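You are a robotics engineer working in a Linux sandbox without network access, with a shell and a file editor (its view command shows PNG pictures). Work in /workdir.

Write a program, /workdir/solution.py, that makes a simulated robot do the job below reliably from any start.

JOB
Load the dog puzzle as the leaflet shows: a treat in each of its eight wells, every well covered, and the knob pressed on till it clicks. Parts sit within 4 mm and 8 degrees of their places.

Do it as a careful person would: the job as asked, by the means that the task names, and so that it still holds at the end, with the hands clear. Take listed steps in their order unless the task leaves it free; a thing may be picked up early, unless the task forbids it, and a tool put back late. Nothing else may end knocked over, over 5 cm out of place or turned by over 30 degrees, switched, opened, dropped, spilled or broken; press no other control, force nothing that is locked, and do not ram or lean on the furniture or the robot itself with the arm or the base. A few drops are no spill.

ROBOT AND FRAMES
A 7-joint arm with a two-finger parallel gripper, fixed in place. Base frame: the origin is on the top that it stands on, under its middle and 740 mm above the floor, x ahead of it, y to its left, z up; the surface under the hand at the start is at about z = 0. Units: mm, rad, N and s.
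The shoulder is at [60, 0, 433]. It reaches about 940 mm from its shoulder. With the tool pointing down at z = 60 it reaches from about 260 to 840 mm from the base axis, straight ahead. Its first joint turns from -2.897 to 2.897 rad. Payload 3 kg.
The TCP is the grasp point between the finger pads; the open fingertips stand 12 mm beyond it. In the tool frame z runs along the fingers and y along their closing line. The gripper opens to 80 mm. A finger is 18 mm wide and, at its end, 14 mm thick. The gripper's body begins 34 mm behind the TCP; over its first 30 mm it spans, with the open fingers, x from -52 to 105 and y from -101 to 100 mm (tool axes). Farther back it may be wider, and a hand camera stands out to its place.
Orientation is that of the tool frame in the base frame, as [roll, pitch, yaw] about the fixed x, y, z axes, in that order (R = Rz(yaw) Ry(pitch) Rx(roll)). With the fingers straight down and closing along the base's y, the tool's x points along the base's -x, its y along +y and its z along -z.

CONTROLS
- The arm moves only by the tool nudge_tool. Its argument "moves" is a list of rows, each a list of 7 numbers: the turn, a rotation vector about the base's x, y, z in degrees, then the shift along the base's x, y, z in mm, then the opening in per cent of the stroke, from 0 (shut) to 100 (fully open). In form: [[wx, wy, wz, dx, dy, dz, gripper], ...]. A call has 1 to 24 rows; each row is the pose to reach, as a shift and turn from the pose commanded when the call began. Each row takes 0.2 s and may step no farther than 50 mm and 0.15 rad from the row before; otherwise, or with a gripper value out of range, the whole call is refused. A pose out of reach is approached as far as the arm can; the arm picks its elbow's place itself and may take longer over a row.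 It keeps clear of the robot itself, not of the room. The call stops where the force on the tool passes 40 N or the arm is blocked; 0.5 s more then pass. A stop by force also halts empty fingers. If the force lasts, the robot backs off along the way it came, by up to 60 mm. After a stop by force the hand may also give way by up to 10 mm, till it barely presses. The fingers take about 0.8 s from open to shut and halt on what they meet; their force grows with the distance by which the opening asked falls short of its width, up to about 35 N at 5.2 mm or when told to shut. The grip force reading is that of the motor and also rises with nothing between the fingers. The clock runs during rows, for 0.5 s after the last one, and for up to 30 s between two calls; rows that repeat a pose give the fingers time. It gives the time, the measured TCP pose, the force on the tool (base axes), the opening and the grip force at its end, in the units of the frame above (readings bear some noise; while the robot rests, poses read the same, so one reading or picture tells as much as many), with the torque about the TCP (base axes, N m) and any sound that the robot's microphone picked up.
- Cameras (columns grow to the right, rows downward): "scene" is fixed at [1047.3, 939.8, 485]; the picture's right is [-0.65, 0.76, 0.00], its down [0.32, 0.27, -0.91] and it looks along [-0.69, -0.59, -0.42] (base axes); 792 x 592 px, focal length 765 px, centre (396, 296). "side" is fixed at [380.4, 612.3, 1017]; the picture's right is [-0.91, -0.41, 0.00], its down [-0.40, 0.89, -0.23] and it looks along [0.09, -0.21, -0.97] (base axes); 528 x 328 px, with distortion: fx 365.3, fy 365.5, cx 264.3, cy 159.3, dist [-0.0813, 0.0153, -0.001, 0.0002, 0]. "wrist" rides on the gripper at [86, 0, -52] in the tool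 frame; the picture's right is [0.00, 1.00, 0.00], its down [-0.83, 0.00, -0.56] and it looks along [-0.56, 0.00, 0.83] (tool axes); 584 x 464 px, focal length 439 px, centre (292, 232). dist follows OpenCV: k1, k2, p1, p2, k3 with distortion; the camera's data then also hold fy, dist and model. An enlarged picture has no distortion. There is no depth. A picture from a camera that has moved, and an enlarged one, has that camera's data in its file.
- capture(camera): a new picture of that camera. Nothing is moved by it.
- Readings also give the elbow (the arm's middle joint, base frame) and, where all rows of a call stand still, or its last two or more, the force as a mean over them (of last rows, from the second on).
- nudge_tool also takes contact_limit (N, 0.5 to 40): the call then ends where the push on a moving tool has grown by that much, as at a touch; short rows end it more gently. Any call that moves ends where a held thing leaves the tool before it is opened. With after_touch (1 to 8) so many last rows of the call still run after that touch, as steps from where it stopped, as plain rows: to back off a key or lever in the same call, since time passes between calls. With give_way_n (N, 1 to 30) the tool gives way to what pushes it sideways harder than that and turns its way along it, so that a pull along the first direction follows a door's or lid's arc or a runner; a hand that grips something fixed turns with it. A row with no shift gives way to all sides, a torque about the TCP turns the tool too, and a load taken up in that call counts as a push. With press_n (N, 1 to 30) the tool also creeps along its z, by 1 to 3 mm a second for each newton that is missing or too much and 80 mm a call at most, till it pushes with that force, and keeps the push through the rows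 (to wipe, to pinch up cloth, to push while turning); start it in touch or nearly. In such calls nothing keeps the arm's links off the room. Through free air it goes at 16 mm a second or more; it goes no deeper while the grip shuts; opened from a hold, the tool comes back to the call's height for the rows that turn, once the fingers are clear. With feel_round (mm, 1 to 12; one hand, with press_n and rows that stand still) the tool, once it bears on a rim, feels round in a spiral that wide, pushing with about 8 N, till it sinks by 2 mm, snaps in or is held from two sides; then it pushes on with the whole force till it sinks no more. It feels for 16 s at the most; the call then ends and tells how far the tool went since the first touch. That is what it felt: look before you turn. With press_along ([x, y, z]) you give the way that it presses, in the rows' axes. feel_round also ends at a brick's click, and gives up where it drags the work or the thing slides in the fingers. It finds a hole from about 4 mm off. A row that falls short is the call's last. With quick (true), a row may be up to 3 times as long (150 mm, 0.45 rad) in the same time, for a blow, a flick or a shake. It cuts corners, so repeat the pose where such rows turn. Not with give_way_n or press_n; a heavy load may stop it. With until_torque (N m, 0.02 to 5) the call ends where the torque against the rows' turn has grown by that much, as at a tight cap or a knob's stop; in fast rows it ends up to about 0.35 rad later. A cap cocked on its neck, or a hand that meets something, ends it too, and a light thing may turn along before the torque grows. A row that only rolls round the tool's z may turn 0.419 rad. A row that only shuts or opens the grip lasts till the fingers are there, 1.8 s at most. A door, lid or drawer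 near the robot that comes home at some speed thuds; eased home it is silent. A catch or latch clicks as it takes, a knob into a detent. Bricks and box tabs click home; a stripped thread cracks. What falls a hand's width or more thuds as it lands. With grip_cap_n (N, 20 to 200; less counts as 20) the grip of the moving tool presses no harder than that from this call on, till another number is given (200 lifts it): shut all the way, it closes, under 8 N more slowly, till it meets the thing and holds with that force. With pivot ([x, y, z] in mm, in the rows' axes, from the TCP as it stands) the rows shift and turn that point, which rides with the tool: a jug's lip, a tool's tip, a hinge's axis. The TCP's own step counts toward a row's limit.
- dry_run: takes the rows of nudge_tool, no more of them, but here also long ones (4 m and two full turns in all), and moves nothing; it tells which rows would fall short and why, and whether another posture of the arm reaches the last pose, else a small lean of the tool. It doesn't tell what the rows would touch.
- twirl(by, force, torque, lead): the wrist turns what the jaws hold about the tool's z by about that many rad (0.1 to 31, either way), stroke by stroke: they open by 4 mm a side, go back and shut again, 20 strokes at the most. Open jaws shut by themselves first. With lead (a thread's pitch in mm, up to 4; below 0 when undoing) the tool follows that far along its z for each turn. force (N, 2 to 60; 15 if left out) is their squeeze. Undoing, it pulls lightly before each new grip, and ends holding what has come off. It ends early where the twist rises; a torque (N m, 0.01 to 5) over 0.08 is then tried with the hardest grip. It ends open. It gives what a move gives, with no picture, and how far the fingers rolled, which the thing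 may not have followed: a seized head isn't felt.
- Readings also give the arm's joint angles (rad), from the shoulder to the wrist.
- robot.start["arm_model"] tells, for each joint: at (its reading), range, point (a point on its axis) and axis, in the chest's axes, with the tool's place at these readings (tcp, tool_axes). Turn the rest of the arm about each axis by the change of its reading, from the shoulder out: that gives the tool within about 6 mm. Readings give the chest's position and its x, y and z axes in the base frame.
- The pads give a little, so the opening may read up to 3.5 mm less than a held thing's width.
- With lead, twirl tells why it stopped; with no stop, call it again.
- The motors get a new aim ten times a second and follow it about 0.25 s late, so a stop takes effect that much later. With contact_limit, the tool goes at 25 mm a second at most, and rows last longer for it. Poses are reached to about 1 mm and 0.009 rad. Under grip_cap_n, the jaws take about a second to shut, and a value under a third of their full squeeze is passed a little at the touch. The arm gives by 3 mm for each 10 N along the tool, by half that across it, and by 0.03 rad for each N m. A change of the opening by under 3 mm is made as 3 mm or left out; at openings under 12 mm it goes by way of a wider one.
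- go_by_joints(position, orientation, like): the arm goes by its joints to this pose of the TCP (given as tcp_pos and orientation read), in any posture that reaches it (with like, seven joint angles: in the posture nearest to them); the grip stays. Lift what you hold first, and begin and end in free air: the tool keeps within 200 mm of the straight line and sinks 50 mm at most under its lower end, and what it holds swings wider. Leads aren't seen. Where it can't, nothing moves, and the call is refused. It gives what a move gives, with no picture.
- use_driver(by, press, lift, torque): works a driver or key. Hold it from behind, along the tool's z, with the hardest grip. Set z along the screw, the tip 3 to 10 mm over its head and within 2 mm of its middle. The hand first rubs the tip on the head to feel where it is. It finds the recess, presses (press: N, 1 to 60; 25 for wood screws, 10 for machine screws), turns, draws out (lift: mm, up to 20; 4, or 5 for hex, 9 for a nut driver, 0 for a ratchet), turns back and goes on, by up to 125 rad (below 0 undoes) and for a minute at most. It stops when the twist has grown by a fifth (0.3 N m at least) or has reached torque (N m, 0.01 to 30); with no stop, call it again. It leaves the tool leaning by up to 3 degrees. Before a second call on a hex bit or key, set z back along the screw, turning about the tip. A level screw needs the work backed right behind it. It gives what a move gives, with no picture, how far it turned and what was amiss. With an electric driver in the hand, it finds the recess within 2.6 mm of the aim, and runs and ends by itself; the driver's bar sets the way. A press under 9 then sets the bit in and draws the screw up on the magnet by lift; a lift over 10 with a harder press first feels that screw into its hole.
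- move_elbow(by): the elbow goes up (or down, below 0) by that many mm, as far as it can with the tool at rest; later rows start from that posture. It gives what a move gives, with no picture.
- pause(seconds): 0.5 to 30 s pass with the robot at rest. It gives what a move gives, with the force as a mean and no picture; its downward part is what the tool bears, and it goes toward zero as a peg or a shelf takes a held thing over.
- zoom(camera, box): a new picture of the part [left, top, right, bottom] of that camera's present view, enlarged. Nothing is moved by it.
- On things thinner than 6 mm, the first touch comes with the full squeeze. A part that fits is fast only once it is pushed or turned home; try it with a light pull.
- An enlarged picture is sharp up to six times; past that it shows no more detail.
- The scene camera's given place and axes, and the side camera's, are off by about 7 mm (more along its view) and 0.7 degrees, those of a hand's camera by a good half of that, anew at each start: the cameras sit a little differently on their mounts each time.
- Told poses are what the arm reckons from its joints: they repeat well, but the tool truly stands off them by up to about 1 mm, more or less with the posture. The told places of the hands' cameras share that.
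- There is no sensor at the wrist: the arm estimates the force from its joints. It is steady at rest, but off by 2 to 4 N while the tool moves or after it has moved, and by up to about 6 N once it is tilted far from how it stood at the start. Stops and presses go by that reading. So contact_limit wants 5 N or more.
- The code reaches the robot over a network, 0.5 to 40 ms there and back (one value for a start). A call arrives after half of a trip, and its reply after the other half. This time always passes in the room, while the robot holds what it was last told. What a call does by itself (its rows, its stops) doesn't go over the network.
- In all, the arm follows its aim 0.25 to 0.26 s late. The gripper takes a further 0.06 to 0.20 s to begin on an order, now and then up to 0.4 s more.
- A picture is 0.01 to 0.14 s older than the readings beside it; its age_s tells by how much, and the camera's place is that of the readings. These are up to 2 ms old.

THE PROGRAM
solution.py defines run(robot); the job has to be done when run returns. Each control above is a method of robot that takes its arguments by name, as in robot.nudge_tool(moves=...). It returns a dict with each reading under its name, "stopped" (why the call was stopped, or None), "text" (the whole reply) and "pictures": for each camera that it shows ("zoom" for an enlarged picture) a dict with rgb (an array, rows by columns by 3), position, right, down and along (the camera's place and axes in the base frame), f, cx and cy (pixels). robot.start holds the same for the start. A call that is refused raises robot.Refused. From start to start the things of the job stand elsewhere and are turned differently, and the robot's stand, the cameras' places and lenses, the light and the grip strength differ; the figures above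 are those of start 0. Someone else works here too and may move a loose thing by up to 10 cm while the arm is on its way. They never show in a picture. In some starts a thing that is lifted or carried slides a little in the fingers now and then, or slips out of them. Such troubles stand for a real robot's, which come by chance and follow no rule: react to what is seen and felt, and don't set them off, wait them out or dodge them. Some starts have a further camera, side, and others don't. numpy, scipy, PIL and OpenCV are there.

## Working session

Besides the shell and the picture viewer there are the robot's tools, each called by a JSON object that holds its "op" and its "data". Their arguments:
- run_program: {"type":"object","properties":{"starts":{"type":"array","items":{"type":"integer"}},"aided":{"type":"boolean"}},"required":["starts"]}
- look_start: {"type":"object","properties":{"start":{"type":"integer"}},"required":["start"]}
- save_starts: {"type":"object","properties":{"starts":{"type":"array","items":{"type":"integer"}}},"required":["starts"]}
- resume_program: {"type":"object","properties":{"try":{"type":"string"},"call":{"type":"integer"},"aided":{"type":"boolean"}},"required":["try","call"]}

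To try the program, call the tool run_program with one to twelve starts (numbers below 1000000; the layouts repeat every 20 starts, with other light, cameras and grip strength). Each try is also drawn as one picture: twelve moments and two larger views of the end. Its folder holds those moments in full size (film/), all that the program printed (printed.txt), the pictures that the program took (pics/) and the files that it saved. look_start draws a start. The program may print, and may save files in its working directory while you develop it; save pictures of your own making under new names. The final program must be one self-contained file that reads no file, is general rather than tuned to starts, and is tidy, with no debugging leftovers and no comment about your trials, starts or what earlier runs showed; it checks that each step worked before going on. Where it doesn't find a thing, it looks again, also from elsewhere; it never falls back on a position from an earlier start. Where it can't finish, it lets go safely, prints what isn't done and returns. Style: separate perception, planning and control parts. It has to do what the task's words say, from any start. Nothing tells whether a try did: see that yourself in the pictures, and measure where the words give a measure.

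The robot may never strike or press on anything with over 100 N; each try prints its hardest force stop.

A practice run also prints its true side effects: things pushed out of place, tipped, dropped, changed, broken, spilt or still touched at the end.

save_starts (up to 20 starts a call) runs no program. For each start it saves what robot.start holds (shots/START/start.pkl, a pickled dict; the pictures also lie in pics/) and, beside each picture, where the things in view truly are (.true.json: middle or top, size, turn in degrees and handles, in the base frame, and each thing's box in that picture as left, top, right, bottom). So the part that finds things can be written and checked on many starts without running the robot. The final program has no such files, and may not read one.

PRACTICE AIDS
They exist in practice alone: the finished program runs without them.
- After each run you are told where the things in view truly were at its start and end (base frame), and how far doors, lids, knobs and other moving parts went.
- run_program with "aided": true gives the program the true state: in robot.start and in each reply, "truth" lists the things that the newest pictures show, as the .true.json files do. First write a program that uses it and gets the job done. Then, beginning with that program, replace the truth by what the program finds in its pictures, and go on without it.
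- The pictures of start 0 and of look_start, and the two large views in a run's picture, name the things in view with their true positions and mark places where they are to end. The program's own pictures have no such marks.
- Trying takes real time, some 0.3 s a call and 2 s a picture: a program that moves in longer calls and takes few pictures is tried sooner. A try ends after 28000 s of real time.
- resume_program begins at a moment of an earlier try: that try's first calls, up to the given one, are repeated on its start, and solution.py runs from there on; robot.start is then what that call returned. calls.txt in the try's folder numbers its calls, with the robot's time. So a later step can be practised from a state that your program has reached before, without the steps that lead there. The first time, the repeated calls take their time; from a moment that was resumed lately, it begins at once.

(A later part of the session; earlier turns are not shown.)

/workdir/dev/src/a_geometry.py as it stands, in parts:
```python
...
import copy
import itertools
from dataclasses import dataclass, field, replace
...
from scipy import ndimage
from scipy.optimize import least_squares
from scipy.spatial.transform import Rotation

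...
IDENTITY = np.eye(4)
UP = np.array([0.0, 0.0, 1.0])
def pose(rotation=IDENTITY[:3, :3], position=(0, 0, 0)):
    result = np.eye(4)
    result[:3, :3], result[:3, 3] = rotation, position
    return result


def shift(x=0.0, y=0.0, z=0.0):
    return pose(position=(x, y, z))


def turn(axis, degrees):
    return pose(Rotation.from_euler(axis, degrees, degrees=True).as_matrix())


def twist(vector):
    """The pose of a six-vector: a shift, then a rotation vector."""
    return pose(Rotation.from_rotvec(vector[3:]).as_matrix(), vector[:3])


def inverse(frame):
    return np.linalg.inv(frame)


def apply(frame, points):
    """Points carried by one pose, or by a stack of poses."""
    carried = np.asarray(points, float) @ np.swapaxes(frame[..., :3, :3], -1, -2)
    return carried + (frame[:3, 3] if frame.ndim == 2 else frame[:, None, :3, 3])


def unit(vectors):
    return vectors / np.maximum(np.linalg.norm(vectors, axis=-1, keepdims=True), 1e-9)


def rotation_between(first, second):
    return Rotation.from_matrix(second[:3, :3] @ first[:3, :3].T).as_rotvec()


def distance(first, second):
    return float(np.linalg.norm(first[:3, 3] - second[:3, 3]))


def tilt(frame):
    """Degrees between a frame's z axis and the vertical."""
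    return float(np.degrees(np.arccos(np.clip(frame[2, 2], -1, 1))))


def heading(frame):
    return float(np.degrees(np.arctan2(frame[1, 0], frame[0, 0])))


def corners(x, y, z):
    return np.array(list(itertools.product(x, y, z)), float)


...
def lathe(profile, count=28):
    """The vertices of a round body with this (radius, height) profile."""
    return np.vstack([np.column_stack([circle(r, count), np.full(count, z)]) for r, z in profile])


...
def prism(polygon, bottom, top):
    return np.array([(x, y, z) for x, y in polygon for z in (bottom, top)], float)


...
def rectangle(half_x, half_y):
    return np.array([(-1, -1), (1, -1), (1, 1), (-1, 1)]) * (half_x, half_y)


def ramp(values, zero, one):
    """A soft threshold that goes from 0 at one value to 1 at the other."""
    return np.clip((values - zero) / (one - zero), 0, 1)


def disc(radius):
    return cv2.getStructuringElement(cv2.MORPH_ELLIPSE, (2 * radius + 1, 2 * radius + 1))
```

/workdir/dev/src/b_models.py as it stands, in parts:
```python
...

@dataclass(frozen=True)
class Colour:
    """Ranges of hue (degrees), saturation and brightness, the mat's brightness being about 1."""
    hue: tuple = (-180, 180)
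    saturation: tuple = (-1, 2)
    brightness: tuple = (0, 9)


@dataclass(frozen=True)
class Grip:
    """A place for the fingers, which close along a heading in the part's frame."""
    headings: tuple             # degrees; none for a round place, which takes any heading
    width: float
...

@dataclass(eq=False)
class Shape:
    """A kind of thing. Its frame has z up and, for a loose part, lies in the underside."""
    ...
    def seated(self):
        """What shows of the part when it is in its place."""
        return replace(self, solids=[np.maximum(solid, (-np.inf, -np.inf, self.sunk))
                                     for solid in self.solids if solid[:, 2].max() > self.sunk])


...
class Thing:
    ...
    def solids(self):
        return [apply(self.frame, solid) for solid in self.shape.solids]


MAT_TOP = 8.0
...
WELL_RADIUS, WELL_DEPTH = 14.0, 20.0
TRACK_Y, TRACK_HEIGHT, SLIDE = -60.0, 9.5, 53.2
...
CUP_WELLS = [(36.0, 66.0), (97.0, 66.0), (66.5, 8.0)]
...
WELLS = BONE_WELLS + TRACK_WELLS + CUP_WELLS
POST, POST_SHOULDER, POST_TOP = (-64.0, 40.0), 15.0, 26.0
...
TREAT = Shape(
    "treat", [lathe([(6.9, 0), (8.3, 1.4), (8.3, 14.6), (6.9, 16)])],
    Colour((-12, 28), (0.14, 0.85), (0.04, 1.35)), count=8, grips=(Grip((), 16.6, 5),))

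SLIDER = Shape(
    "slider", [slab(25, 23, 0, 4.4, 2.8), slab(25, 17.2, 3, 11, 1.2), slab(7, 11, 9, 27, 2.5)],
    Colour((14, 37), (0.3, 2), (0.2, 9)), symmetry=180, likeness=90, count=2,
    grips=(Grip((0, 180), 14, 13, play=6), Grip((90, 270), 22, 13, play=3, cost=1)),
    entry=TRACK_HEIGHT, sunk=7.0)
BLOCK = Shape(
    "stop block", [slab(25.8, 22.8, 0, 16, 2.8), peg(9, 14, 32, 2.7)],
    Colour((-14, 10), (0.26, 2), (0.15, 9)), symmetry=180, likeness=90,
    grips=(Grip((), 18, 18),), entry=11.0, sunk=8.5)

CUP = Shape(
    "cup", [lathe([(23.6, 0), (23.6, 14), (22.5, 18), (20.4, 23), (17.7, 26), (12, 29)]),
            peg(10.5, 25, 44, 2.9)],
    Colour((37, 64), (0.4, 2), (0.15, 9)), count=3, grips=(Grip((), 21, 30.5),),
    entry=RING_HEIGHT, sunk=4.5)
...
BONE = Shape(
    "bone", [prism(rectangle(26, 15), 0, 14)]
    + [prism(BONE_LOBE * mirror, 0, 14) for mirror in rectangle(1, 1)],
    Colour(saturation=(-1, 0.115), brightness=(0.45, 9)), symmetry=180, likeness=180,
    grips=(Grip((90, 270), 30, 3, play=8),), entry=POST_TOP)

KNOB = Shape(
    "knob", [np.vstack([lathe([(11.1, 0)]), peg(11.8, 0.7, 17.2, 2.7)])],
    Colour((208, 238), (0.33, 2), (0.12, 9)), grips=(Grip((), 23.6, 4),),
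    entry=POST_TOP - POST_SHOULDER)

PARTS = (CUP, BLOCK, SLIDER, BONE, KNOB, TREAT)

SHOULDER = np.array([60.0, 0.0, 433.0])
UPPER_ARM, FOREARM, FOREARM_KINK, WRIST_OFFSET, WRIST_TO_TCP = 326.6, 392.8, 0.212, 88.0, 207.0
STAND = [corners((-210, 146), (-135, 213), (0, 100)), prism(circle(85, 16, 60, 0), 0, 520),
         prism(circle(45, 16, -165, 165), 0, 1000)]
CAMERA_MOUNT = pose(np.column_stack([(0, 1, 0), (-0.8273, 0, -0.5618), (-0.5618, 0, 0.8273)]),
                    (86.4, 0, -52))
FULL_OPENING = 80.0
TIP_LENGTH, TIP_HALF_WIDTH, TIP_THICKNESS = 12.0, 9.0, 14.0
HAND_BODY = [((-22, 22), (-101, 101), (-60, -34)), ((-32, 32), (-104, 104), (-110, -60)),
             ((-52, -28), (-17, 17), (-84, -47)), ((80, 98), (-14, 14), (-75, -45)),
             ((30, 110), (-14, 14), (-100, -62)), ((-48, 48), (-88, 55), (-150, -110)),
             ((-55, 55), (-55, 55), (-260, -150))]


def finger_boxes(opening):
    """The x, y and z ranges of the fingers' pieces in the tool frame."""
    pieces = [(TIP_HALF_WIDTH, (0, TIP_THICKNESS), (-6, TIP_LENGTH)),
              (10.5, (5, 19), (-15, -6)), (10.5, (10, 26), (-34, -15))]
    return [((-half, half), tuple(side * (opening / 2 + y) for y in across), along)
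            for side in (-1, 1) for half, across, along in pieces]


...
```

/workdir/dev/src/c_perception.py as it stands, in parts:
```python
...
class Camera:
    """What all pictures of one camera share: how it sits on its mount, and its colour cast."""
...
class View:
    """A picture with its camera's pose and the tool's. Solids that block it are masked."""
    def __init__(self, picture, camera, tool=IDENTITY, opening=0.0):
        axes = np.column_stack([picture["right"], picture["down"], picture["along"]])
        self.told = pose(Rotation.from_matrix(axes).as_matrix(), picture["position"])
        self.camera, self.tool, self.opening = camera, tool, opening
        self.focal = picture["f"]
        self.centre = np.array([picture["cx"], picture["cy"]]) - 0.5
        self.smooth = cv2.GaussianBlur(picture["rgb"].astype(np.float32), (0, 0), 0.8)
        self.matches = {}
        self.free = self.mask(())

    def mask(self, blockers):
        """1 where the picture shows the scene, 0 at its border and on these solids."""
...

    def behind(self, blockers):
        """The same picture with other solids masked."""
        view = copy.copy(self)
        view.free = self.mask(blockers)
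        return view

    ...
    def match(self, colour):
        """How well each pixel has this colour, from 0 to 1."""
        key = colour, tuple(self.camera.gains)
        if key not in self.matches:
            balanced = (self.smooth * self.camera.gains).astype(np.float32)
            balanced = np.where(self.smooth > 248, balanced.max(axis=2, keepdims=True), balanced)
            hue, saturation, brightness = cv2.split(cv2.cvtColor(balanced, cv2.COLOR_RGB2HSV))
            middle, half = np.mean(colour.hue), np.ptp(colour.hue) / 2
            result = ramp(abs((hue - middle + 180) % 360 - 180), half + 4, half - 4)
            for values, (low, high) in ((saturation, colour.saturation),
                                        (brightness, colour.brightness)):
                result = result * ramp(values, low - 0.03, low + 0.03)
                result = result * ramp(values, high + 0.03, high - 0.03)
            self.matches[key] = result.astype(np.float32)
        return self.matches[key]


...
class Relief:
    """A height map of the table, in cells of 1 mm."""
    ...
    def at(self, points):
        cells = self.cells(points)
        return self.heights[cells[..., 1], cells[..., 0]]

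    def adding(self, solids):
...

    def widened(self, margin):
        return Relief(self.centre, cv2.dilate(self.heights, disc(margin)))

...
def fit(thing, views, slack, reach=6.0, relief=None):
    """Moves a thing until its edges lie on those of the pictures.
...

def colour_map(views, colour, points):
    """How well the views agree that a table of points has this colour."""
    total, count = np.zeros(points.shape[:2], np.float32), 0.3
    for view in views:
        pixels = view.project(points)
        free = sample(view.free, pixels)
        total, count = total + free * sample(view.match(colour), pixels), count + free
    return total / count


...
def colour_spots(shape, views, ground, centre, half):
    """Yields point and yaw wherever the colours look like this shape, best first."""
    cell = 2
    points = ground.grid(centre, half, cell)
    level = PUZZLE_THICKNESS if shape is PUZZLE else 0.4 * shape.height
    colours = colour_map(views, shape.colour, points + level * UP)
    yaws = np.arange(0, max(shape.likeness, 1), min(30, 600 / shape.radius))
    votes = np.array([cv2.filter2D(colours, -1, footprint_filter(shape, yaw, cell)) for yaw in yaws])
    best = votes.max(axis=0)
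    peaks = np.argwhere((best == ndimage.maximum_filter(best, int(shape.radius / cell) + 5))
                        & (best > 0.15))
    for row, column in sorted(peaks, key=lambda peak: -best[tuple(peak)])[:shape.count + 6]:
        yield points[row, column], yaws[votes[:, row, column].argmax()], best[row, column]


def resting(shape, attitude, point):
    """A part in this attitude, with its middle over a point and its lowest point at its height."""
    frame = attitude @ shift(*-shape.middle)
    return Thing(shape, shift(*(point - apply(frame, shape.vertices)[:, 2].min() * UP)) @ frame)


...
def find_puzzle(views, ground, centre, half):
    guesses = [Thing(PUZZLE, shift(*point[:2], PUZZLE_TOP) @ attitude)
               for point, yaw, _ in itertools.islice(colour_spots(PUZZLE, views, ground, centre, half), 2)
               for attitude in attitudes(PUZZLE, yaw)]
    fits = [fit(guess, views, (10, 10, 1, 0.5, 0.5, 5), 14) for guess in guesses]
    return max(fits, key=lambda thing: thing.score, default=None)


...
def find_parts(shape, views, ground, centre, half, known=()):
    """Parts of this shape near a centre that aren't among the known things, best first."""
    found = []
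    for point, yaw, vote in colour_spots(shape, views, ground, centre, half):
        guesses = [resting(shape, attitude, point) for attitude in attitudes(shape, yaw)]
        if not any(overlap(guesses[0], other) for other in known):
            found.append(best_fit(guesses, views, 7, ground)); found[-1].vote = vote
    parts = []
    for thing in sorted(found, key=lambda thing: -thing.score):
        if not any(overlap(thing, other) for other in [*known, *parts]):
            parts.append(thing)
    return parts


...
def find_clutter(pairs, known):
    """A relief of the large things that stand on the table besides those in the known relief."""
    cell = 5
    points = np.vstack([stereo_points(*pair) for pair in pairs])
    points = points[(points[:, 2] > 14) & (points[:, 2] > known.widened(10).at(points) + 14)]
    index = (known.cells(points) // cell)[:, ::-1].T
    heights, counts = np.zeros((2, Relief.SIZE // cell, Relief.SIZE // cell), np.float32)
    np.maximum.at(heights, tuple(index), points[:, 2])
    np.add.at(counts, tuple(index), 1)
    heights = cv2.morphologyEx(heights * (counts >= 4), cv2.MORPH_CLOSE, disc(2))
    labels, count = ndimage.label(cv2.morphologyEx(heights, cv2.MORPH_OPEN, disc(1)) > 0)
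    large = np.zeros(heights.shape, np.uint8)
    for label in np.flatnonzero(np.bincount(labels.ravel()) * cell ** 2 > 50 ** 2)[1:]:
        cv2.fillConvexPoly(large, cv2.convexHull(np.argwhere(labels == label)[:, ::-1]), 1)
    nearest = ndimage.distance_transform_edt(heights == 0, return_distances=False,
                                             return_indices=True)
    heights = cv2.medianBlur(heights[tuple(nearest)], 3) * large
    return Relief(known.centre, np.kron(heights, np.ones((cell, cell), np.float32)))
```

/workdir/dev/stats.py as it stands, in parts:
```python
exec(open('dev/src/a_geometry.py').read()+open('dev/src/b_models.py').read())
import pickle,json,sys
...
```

```bash
cd /workdir && python3 - <<'E'
s=open('dev/src/b_models.py').read()
s=s.replace('''    brightness: tuple = (0, 9)
''','''    brightness: tuple = (0, 9)
    chroma: tuple = (-1, 9)     # saturation times brightness
''')
a=s.index('@dataclass(frozen=True)\nclass Grip'); b=s.index('@dataclass(eq=False)\nclass Shape')
s=s[:a]+'''@dataclass(frozen=True)
class Grip:
    """A place for the fingers on a part's z axis."""
    headings: tuple             # closing directions in degrees; none if the place is round
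    width: float
    floor: float                # the fingertips stay above this height of the part
    spare: float = 3.0          # how much higher it can still be held
    play: float = 0.0           # how far off the axis it can be held
    cost: float = 0.0


'''+s[b:]
s=s.replace('Colour((-12, 28), (0.14, 0.85), (0.04, 1.35)), count=8, grips=(Grip((), 16.6, 5),))','Colour((-12, 25), (0.14, 2), (0.04, 9), (-1, 0.58)), count=8, grips=(Grip((), 16.6, 5.5),))')
s=s.replace("Grip((0, 180), 14, 13, play=6), Grip((90, 270), 22, 13, play=3, cost=1)","Grip((0, 180), 14, 13, 6, play=6), Grip((90, 270), 22, 13, 6, play=3, cost=1)")
s=s.replace("Grip((), 18, 18)","Grip((), 18, 18, 5)").replace("Grip((), 21, 30.5)","Grip((), 21, 30.5, 5)").replace("Grip((90, 270), 30, 3, play=8)","Grip((90, 270), 30, 3, 4, play=8)").replace("Grip((), 23.6, 4)","Grip((), 23.6, 3.5, 5)")
s=s.replace('''PARTS = (CUP, BLOCK, SLIDER, BONE, KNOB, TREAT)
''','''PARTS = (CUP, BLOCK, SLIDER, BONE, KNOB, TREAT)


@dataclass(eq=False)
class Place:
    """Where a part belongs in the puzzle's frame. It is lowered short of there by its slide."""
    name: str
    shape: Shape
    position: tuple
    slide: float = 0.0

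    def frame(self, puzzle):
        return puzzle.frame @ shift(*self.position)


PLACES = ([Place(f"treat {number}", TREAT, (*well, -WELL_DEPTH))
           for number, well in enumerate(WELLS, 1)]
          + [Place("left slider", SLIDER, (-SLIDE, TRACK_Y, 0), -SLIDE),
             Place("right slider", SLIDER, (SLIDE, TRACK_Y, 0), SLIDE),
             Place("stop block", BLOCK, (0, TRACK_Y, 0))]
          + [Place(f"cup {number}", CUP, (*well, 0)) for number, well in enumerate(CUP_WELLS, 1)]
          + [Place("bone", BONE, (*POST, 0)), Place("knob", KNOB, (*POST, POST_SHOULDER))])
''')
s=s.replace("UPPER_ARM, FOREARM, FOREARM_KINK, WRIST_OFFSET, WRIST_TO_TCP = 326.6, 392.8, 0.212, 88.0, 207.0","WRIST_OFFSET, WRIST_TO_TCP, WRIST_RADIUS = 88.0, 207.0, 65.0\nLEAST_STRETCH, MOST_STRETCH = 212.0, 718.0  # from the shoulder to the wrist\nLEAST_ROLL, MOST_ROLL = -105.0, 195.0")
s=s.replace("TIP_LENGTH, TIP_HALF_WIDTH, TIP_THICKNESS = 12.0, 9.0, 14.0","TIP_LENGTH, TIP_HALF_WIDTH, TIP_THICKNESS, PAD_MIDDLE = 12.0, 9.0, 14.0, 3.0")
s=s.replace('''    pieces = [(TIP_HALF_WIDTH, (0, TIP_THICKNESS), (-6, TIP_LENGTH)),
              (10.5, (5, 19), (-15, -6)), (10.5, (10, 26), (-34, -15))]''','''    pieces = [(5.5, (0, TIP_THICKNESS), (9, TIP_LENGTH)),
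              (TIP_HALF_WIDTH, (0, TIP_THICKNESS), (-6, 9.3)),
              (10.5, (5, 19), (-15, -6)), (10.5, (10, 26), (-34, -15))]''')
open('dev/src/b_models.py','w').write(s)

s=open('dev/src/c_perception.py').read()
s=s.replace("""                                        (brightness, colour.brightness)):""","""                                        (brightness, colour.brightness),
                                        (saturation * brightness, colour.chroma)):""")
s=s.replace("""    def behind(self, blockers):""","""    def from_tool(self):
        \"\"\"The same picture in the tool's frame.\"\"\"
        view = copy.copy(self)
        view.told, view.tool = inverse(self.tool) @ self.told, IDENTITY
        return view

    def behind(self, blockers):""")
s=s.replace("def colour_map(","""def aligned(view, puzzle):
    \"\"\"The view with the arm's small errors of pose taken out, so that the puzzle shows true.\"\"\"
    seen = fit(puzzle, [view], (1.5, 1.5, 0.7, 0.15, 0.15, 0.15), 4)
    view = copy.copy(view)
    view.told = puzzle.frame @ inverse(seen.frame) @ view.told
    return view


def colour_map(""")
s=s.replace("; found[-1].vote = vote","").replace("for point, yaw, vote in colour_spots","for point, yaw in colour_spots").replace("for point, yaw, _ in","for point, yaw in").replace(", best[row, column]\n","\n")
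s=s.replace("""    heights = cv2.medianBlur(heights[tuple(nearest)], 3) * large
""","""    large = cv2.morphologyEx(large, cv2.MORPH_OPEN, disc(4))
    heights = cv2.medianBlur(heights[tuple(nearest)], 3) * large
""")
s+='''def holds_treat(views, well):
    """Whether a treat shows down in the well whose mouth has this frame, and none beside it."""
    def share(radii, height):
        points = apply(well, lathe([(radius, height) for radius in radii], 24))[None]
        return colour_map(views, TREAT.colour, points).mean()

    return share((2, 5, 7, 9), -4) > 0.2 and share((19, 22), 0) < 0.06


class Scene:
    """All that is known about the table."""

    def __init__(self, mat):
        self.mat = mat
        self.puzzle = None
        self.clutter = Relief(mat.middle)
        self.loose = []
        self.filled = set()

    def placed(self):
        return [Thing(place.shape, place.frame(self.puzzle)) for place in PLACES
                if place in self.filled and place.shape is not TREAT]

    def ground(self):
        """The surfaces that parts can lie on."""
        slab_of_puzzle = self.puzzle.solids[:1] if self.puzzle else []
        return Relief(self.mat.middle).adding(self.mat.solids + slab_of_puzzle)

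    def relief(self, without=None):
        """Everything but the clutter and one loose part."""
        things = [self.mat, self.puzzle, *self.placed(), *self.loose]
        return Relief(self.mat.middle).adding(
            STAND + [solid for thing in things if thing is not without for solid in thing.solids])

    def refit_puzzle(self, views, reach=6.0):
        """Follows the puzzle where it has been nudged; False if the views don't show it there."""
        covers = [solid for thing in self.placed() for solid in thing.solids]
        wells = [place for place in self.filled if place.shape is TREAT]
        views = [view.behind(view.blockers + covers + self.puzzle.solids[2:3]) for view in views]
        seen = fit(self.puzzle, views, (2, 2, 0.4, 0.1, 0.1, 1), reach)
        note("puzzle", seen, self.puzzle)  #dev
        if seen.score > PUZZLE_SEEN:
            self.puzzle = seen
        return seen.score > PUZZLE_SEEN

    def seated_part(self, place, views):
        """The part at or near a place as the views show it, or None."""
        goal = place.frame(self.puzzle)
        shape = place.shape.seated()
        others = [thing for thing in self.placed() if distance(thing.frame, goal) > 1]
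        relief = Relief(self.mat.middle).adding([s for thing in others for s in thing.solids])
        starts = [goal @ shift(x=-np.sign(place.slide) * short)
                  for short in ((0, 10, 25, 40, SLIDE) if place.slide else (0,))]
        fits = [fit(Thing(shape, start), views, (3, 3, 1.5, 2, 2, 4), 6, relief) for start in starts]
        best = max(fits, key=lambda thing: thing.score)
        note("seated " + place.name, best, Thing(shape, goal))  #dev
        return Thing(place.shape, best.frame, best.score) if best.score > PART_SEEN else None

    def is_filled(self, place, views):
        if place.shape is TREAT:
            return holds_treat(views, place.frame(self.puzzle) @ shift(z=WELL_DEPTH))
        part = self.seated_part(place, views)
        if part is None:
            return False
        error = inverse(place.frame(self.puzzle)) @ part.frame
        turned = abs(heading(error)) if place.shape.symmetry else 0
        return bool(np.linalg.norm(error[:2, 3]) < (1.8 if place.slide else 3.2)
                    and abs(error[2, 3]) < 2.5 and tilt(error) < 5 and turned < 6)


'''
s=s.replace("        wells = [place for place in self.filled if place.shape is TREAT]\n","")
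s=s.replace("        self.free = self.mask(())\n","        self.blockers, self.free = [], self.mask(())\n").replace("        view.free = self.mask(blockers)\n","        view.blockers, view.free = list(blockers), self.mask(blockers)\n")
s=s.replace("@dataclass\nclass Camera:","PUZZLE_SEEN, PART_SEEN = 0.55, 0.5  # the least scores at which a fit is believed\n\n\n@dataclass\nclass Camera:")
open('dev/src/c_perception.py','w').write(s)
E
cat > dev/src/d_planning.py <<'E'
# ======================================================================================
# Planning
# ======================================================================================

FINGERS_DOWN = turn("y", 180)   # at roll 0, with the camera on the robot's side of the hand
PITCHES = (0, 10, -10, 20, -20, -26, 28, 35, 42, 48)
LOOK_HEIGHT = 80.0              # over a grasp or a place, for the first look at it
RELEASE_GAP = 5.0               # by which each finger opens to let go


def posture(tool):
    """A tool pose as azimuth, radius and height about the shoulder, then roll and lean."""
    offset = tool[:3, 3] - SHOULDER
    azimuth = np.degrees(np.arctan2(offset[1], offset[0]))
    rotation = (turn("z", -azimuth) @ tool)[:3, :3]
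    lean = unit(np.cross(-UP, rotation[:, 2])) * np.arccos(np.clip(-rotation[2, 2], -1, 1))
    level = Rotation.from_rotvec(-lean).as_matrix() @ rotation
    roll = (np.degrees(np.arctan2(-level[1, 0], -level[0, 0])) + 135) % 360 - 135
    return np.array([azimuth, np.hypot(*offset[:2]), tool[2, 3], roll, *np.degrees(lean[:2])])


def tool_at(values):
    azimuth, radius, height, roll, *lean = values
    return (shift(*SHOULDER[:2]) @ turn("z", azimuth) @ shift(radius, 0, height)
            @ twist([0, 0, 0, *np.radians(lean), 0]) @ turn("z", roll) @ FINGERS_DOWN)


def outward(tool):
    return unit((tool[:3, 3] - SHOULDER) * (1, 1, 0))


def wrist(tool):
    axis, away = tool[:3, 2], outward(tool)
    return tool[:3, 3] - WRIST_TO_TCP * axis - WRIST_OFFSET * unit(away - (away @ axis) * axis)


def stretch(tool):
    return float(np.linalg.norm(wrist(tool) - SHOULDER))


def within_reach(tool):
    """The pose, shifted away from the robot or toward it where the arm could not reach it."""
    arm, away = wrist(tool) - SHOULDER, outward(tool)
    wanted = np.clip(np.linalg.norm(arm), LEAST_STRETCH + 3, MOST_STRETCH)
    out = arm @ away
    return shift(*away * (np.sqrt(max(wanted ** 2 - arm @ arm + out ** 2, 0)) - out)) @ tool


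def above(tool, height):
    return within_reach(shift(z=height) @ tool)


def strain(tool):
    """How awkward a pose is for the arm; infinite if it or the way up from it is out of reach."""
    _, _, _, roll, sideways, forward = posture(tool)
    near, far = stretch(shift(z=25) @ tool), stretch(tool)
    lean = np.hypot(sideways, forward)
    if not (LEAST_ROLL < roll < MOST_ROLL and near > LEAST_STRETCH and far < MOST_STRETCH
            and lean < 52):
        return np.inf
    return (lean / 8 + abs(sideways) / 12 + 3 * ramp(abs(roll - 45), 110, 150)
            + 6 * ramp(far, MOST_STRETCH - 25, MOST_STRETCH)
            + 3 * ramp(near, LEAST_STRETCH + 40, LEAST_STRETCH))


def swing(first, second):
    """The cost of turning the hand from one pose to the other."""
    return float(np.linalg.norm((posture(first) - posture(second))[3:])) / 90


def surface_points(boxes, spacing):
    points = []
    for box in boxes:
        axes = [np.linspace(*ends, int(np.ptp(ends) / spacing) + 2) for ends in box]
        grid = corners(*axes)
        points.append(grid[((grid == grid.min(axis=0)) | (grid == grid.max(axis=0))).any(axis=1)])
    return np.vstack(points)


BODY_POINTS = surface_points(HAND_BODY[:5], 12)
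FLANGE_POINTS = surface_points(HAND_BODY[5:], 22)
WRIST_POINTS = WRIST_RADIUS * np.vstack([lathe([(1, 0), (0.7, -0.7)], 12), -UP])


@functools.cache
def finger_points(opening):
    return surface_points(finger_boxes(opening), 4)


class Room:
    """Tells how the hand fits among the things on the table, around a part that it takes."""

    def __init__(self, scene, part=None):
        self.scene = scene
        bare = scene.relief(without=part)
        self.clutter = scene.clutter.widened(4)
        self.close, self.wide = (bare.joined(self.clutter).widened(margin) for margin in (2, 6))
        self.far = self.wide.joined(self.clutter.widened(12))
        self.part = Relief(bare.centre).adding(part.solids if part else [])

    def body_depth(self, tool):
        """By how much the hand's body and the wrist are too low."""
        body = apply(tool, BODY_POINTS)
        upper = np.vstack([apply(tool, FLANGE_POINTS), wrist(tool) + WRIST_POINTS])
        return max(self.wide.depth(body) + 4, self.clutter.depth(body) + 8,
                   self.far.depth(upper) + 12)

    def finger_depth(self, tool, opening, relief=None):
        return (relief or self.close).depth(apply(tool, finger_points(opening))) + 2

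    def crowding(self, tool, opening):
        """A cost for fingers and body that come near other things."""
        body = apply(tool, BODY_POINTS)
        return (3 * (self.finger_depth(tool, opening, self.wide) > 0.5)
                + 2 * ramp(self.far.depth(body), -15, 0))

    def route(self, start, goal, opening, held=None):
        """Legs up, across and down, with the crossing as low as the things on the way allow."""
        first, last = posture(start), posture(goal)
        change = abs(last - first)
        count = int(max(np.radians(change[0]) * max(first[1], last[1]), change[1],
                        3 * change[3:].max()) / 20) + 1
        values = np.linspace(first, last, count + 1)
        points = np.vstack([finger_points(opening), BODY_POINTS, FLANGE_POINTS]
                           + ([] if held is None else held.solids))
        slant = np.linspace(first[2], last[2], count + 1)
        for cruise in np.arange(min(first[2], last[2]), 500, 6.0):
            values[:, 2] = np.maximum(slant, cruise)
            across = [within_reach(tool_at(row)) for row in values]
            if all(self.far.depth(np.vstack([apply(tool, points), wrist(tool) + WRIST_POINTS])) < -14
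                   for tool in across):
                break
        return [rising(start, across[0]), across, rising(goal, across[-1])[::-1] + [goal]]


def rising(low, high):
    """Poses from low up to high: straight up for as long as that is within reach."""
    rise = high[2, 3] - low[2, 3]
    return [above(low, height) for height in np.linspace(0, rise, int(rise / 25) + 2)[1:]]


@dataclass
class Grasp:
    tool: np.ndarray
    width: float
    opening: float
    cost: float

    @property
    def release_opening(self):
        return self.width + 2 * RELEASE_GAP


def settled(part):
    """The part with the measuring noise taken out of a small tilt, and right side up if alike."""
    frame = part.frame
    if part.shape in (TREAT, BONE) and tilt(frame) > 90:
        frame = frame @ shift(z=part.shape.height) @ turn("x", 180)
    if tilt(frame) < (8 if part.shape.radius < 15 else 2):
        frame = shift(*part.middle) @ turn("z", heading(frame)) @ shift(*-part.shape.middle)
    return Thing(part.shape, frame, part.score)


def grip_poses(part):
    """Yields tool poses on the part's grips, each with its grip and a cost."""
    lying = tilt(part.frame) > 50
    frames = [part.frame]
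    if lying and part.shape is TREAT:
        frames.append(part.frame @ shift(z=TREAT.height) @ turn("x", 180))
    for frame, grip in itertools.product(frames, part.shape.grips):
        if grip.headings:
            closings = [(angle + skew, abs(skew) / 2) for angle in grip.headings
                        for skew in (0, -18, 18)]
        elif lying:
            level = heading(inverse(frame) @ pose(np.outer(np.cross(UP, frame[:3, 2]), (1, 0, 0))))
            closings = [(level, 0), (level + 180, 0)]
        else:
            closings = [(angle - heading(frame), 0) for angle in range(0, 360, 15)]
        pitches = [sign * (tilt(frame) + p) for sign in (1, -1) for p in range(-48, 11, 4)]
        for (angle, cost), pitch, aside in itertools.product(
                closings, pitches if lying else PITCHES, {0, grip.play, -grip.play}):
            height = grip.floor + TIP_LENGTH - PAD_MIDDLE + 1.5 * abs(np.sin(np.radians(2 * pitch)))
            tool = (frame @ turn("z", angle - 90) @ shift(aside, 0, height) @ FINGERS_DOWN
                    @ turn("y", pitch) @ shift(z=-PAD_MIDDLE))
            yield tool, grip, grip.cost + cost + abs(aside) / 2


def grasps(room, part, tool_now):
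    """The grasps on a part that the hand has room for, cheapest first."""
    found = []
    for tool, grip, cost in grip_poses(part):
        cost += strain(tool)
        if np.isinf(cost):
            continue
        for gap in (9, 5):
            opening = grip.width + 2 * gap
            rise = max(0, room.finger_depth(tool, opening), room.finger_depth(tool, grip.width))
            raised = shift(z=rise) @ tool
            spare = grip.spare + 2 * (tilt(part.frame) > 50)
            if (rise <= spare and room.body_depth(raised) <= 0
                    and room.part.depth(apply(raised, BODY_POINTS)) < -2):
                cost += rise / 3 + (9 - gap) / 2 + room.crowding(raised, opening)
                found.append(Grasp(raised, grip.width, opening, cost + swing(tool_now, tool)))
                break
    return sorted(found, key=lambda grasp: grasp.cost)


def yaws_alike(shape, step=15):
    return np.arange(0, 360, shape.symmetry or step)


def way_into(room, place, held, opening, tool_now):
    """The cheapest tool pose that puts a held part into its place, as cost, tool and yaw."""
    best = (np.inf, None, None)
    for yaw in yaws_alike(place.shape):
        seat = room.scene.puzzle.frame @ shift(*place.position) @ shift(x=-place.slide)
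        tool = seat @ turn("z", yaw) @ inverse(held)
        cost = strain(tool) + swing(tool_now, tool)
        if cost >= best[0]:
            continue
        stops = [tool, place.frame(room.scene.puzzle) @ turn("z", yaw) @ inverse(held)]
        rise = max(max(room.finger_depth(stop, opening) - 0.7, room.body_depth(stop))
                   for stop in stops[:1 + bool(place.slide)])
        if place.shape is TREAT:
            tool, cost = shift(z=rise) @ tool, cost + (rise - WELL_DEPTH + 5) / 2
        elif rise > 0 or np.isinf(strain(stops[1])):
            continue
        cost += room.crowding(tool, opening) / 2
        if cost < best[0] and rise < WELL_DEPTH + TRACK_HEIGHT + 5:
            best = (cost, tool, yaw)
    return best


def free_spots(room, shape, count=5):
    """Points of the mat that lie well clear of everything and in easy reach."""
    points = room.close.grid(room.scene.mat.middle, 300, 5)
    clear = 5 * ndimage.distance_transform_edt(points[..., 2] == MAT_TOP) - shape.radius
    radius = np.linalg.norm((points - SHOULDER)[..., :2], axis=-1)
    merit = np.minimum(clear, 70) - 0.4 * np.maximum(abs(radius - 520) - 110, 0)
    merit[clear < 8] = -np.inf
    spots = []
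    while len(spots) < count and np.isfinite(merit.max()):
        spots.append(points[np.unravel_index(merit.argmax(), merit.shape)])
        merit[np.linalg.norm(points - spots[-1], axis=-1) < 50] = -np.inf
    return spots


def way_down(room, spots, held, opening, tool_now):
    """The cheapest tool pose that stands a held part on the mat, as cost and tool.

    A part that the hand can't turn quite upright is let go tilted, to rock onto its underside.
    """
    best = (np.inf, None)
    closing = inverse(held.frame)[:3, 1]
    for lean in (0, 8, -8, 16, -16, 24, -24, 31, -31):
        tipped = twist([0, 0, 0, *np.radians(lean) * closing])
        for (rank, spot), yaw in itertools.product(enumerate(spots), range(0, 360, 20)):
            if abs(lean) / 3 + rank / 2 >= best[0]:
                break
            tool = resting(held.shape, turn("z", yaw) @ tipped, spot).frame @ inverse(held.frame)
            if -tool[2, 2] < 0.6:
                break
            cost = abs(lean) / 3 + rank / 2 + strain(tool) + swing(tool_now, tool)
            if cost < best[0] and max(room.finger_depth(tool, opening), room.body_depth(tool)) <= 0:
                best = min(best, (cost + room.crowding(tool, opening), tool), key=lambda b: b[0])
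    return best


@dataclass
class Plan:
    """A grasp with the pose for letting go: at the place, or on the mat for a better grasp."""
    grasp: Grasp
    release: np.ndarray
    staged: bool
    cost: float


def plans(room, part, place, tool_now):
    """Yields plans that bring a part nearer to its place, roughly the cheapest first."""
    waiting, spots = [], None
    for grasp in grasps(room, part, tool_now):
        waiting.sort(key=lambda plan: plan.cost)
        while waiting and waiting[0].cost <= grasp.cost + 3:
            yield waiting.pop(0)
        held = inverse(grasp.tool) @ part.frame
        cost, release, _ = way_into(room, place, held, grasp.release_opening, grasp.tool)
        if release is not None:
            waiting.append(Plan(grasp, release, False, grasp.cost + cost))
        if cost > 12:
            spots = free_spots(room, part.shape) if spots is None else spots
            cost, release = way_down(room, spots, Thing(part.shape, held), grasp.release_opening,
                                     grasp.tool)
            if release is not None:
                waiting.append(Plan(grasp, release, True, grasp.cost + cost + 8))
    yield from sorted(waiting, key=lambda plan: plan.cost)


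def looking(eye, target, right):
    """The tool pose that puts the wrist camera at eye, aimed at target."""
    along = unit(target - eye)
    right = unit(right - (right @ along) * along)
    return pose(np.column_stack([right, np.cross(along, right), along]), eye) @ inverse(CAMERA_MOUNT)


def overview_poses(target, offsets=(0,)):
    """High poses that look down on a point, side by side at these offsets."""
    away = outward(shift(*target))
    radius = np.clip(np.linalg.norm((target - SHOULDER)[:2]), 260, 560)
    eye, right = SHOULDER * (1, 1, 0) + radius * away + 580 * UP, np.cross(UP, away)
    return [shift(*offset * right) @ looking(eye, target, right) for offset in offsets]


def survey_targets(mat, half_x, half_y):
    return apply(mat.frame, prism(rectangle(half_x, half_y), 0, 0)[::2])


def puzzle_poses(puzzle):
    """Poses that show the whole puzzle from opposite sides."""
    azimuth = posture(puzzle.frame)[0]
    tools = [turn("z", azimuth + roll) @ FINGERS_DOWN @ turn("y", 10) for roll in (-70, 110)]
    return [within_reach(shift(*puzzle.middle - apply(tool @ CAMERA_MOUNT, (0, 0, 380))) @ tool)
            for tool in tools]


E
cat > dev/src/e_control.py <<'E'
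# ======================================================================================
# Control
# ======================================================================================

class Mishap(Exception):
    """A step went otherwise than planned, so the table needs a fresh look."""


class Arm:
    """Moves the tool through poses. Rows count from the commanded pose, which is kept here."""
    ROWS, ROW_TURN = 20, 0.13

    def __init__(self, robot):
        self.robot = robot
        self.reading = robot.start
        self.aim = self.tool
        self.opening = FULL_OPENING
        self.camera = Camera()
        self.held = None        # the part in the fingers, in the tool's frame
        self.heard = ""

    @property
    def tool(self):
        rotation = Rotation.from_euler("xyz", self.reading["orientation"]).as_matrix()
        return pose(rotation, self.reading["tcp_pos"])

    @property
    def width(self):
        return self.reading["gripper_width"]

    def rows(self, poses):
        return [[*map(float, np.degrees(rotation_between(self.aim, target))),
                 *map(float, (target - self.aim)[:3, 3]), 100 * self.opening / FULL_OPENING]
                for target in poses]

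    def can_follow(self, poses):
        picks = np.unique(np.linspace(0, len(poses) - 1, self.ROWS).round().astype(int))
        reply = self.robot.dry_run(moves=self.rows([poses[pick] for pick in picks]))
        note("dry", reply["text"][:150]) if "would fall short" in reply else None  #dev
        return "would fall short" not in reply

    def send(self, poses, **options):
        """One call of rows; returns why it was stopped, if it was."""
        self.reading = self.robot.nudge_tool(moves=self.rows(poses), **options)
        self.heard += str(self.reading.get("heard", ""))
        stopped = self.reading["stopped"]
        note_move(self, poses[-1], options)  #dev
        if not stopped:
            self.aim = poses[-1]
        elif "on the row's line" in stopped:
            way = unit((poses[-1] - self.aim)[:3, 3])
            self.aim = shift(*way * (way @ (self.tool - self.aim)[:3, 3])) @ self.aim
        else:
            self.aim = self.tool
        if self.held is not None and self.width < 6:
            name, self.held = self.held.shape.name, None
            raise Mishap(f"the {name} slipped out")
        return stopped

    def follow(self, path, step=40.0, **options):
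        """Goes through these poses in short rows; returns why it was stopped, if it was."""
        poses = []
        for start, end in zip([self.aim, *path], path):
            count = max(distance(start, end) / step,
                        np.linalg.norm(rotation_between(start, end)) / self.ROW_TURN)
            poses += [between(start, end, share)
                      for share in np.linspace(0, 1, int(np.ceil(count - 0.01)) + 1)[1:]]
        for first in range(0, len(poses), self.ROWS):
            rows = poses[first:first + self.ROWS]
            stopped = self.send(rows + rows[-1:], **options)
            if stopped:
                return stopped
        return None

    def move(self, path, step=40.0):
        """Goes through free air."""
        stopped = self.follow(path, step)
        if stopped or distance(self.tool, self.aim) > 4:
            self.aim = self.tool
            raise Mishap(f"the arm did not get through ({stopped})")
        self.aim = between(self.aim, self.tool, 0.15)

    def feel(self, goal, step=2.5, limit=7.0):
        """Goes gently toward a pose; True if it met something on the way."""
        return bool(self.follow([goal], step, contact_limit=limit))

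    def grip(self, opening, force=200):
        self.opening = opening
        self.send([self.aim] * 3, grip_cap_n=force)

    def release(self, opening):
        self.held = None
        self.grip(opening)

    def raise_elbow(self):
        """Keeps the forearm up and away from the table."""
        sideways = np.cross(UP, outward(self.tool)) @ (self.reading["elbow"] - SHOULDER)
        if abs(sideways) > 130:
            self.reading = self.robot.move_elbow(by=100)
            note("elbow", sideways, self.reading["joint angles"], self.reading["stopped"])  #dev

    def look(self):
        """A wrist picture with the fingers masked."""
        picture = self.robot.capture(camera="wrist")["pictures"]["wrist"]
        mount = pose(np.column_stack([picture["right"], picture["down"], picture["along"]]),
                     picture["position"])
        view = View(picture, self.camera, self.tool, self.width)
        note_view(view, picture, self)  #dev
        return view.behind(view.fingers)


E
python3 - <<'E'
s=open('/workdir/dev/src/e_control.py').read()
a=s.index("        mount = pose(np.col"); b=s.index("        view = View(picture")
open('/workdir/dev/src/e_control.py','w').write(s[:a]+s[b:])
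s=open('/workdir/dev/src/a_geometry.py').read()
s=s.replace("import itertools","import functools\nimport itertools").replace("from scipy.optimize import least_squares\n","")
s=s.replace("def distance(first","""def between(first, second, share):
    rotation = Rotation.from_rotvec(share * rotation_between(first, second)).as_matrix()
    return pose(rotation @ first[:3, :3], first[:3, 3] + share * (second - first)[:3, 3])


def distance(first""")
s=s.replace("""    return pose(Rotation.from_euler(axis, degrees, degrees=True).as_matrix())""","""    first, second = {"x": (1, 2), "y": (2, 0), "z": (0, 1)}[axis]
    result = np.eye(4)
    result[first, first] = result[second, second] = np.cos(np.radians(degrees))
    result[second, first] = np.sin(np.radians(degrees))
    result[first, second] = -result[second, first]
    return result""")
s=s.replace('''    """Points carried by one pose, or by a stack of poses."""
    carried = np.asarray(points, float) @ np.swapaxes(frame[..., :3, :3], -1, -2)
    return carried + (frame[:3, 3] if frame.ndim == 2 else frame[:, None, :3, 3])''','''    return np.asarray(points, float) @ frame[:3, :3].T + frame[:3, 3]''')
open('/workdir/dev/src/a_geometry.py','w').write(s)
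s=open('/workdir/dev/src/c_perception.py').read()
s=s.replace("    def widened(self, margin):","""    def depth(self, points):
        \"\"\"How far the deepest of these points lies under the surface.\"\"\"
        return float((self.at(points) - points[..., 2]).max())

    def joined(self, other):
        return Relief(self.centre, np.maximum(self.heights, other.heights))

    def widened(self, margin):""")
open('/workdir/dev/src/c_perception.py','w').write(s)
E
```

```text
(no output)
```

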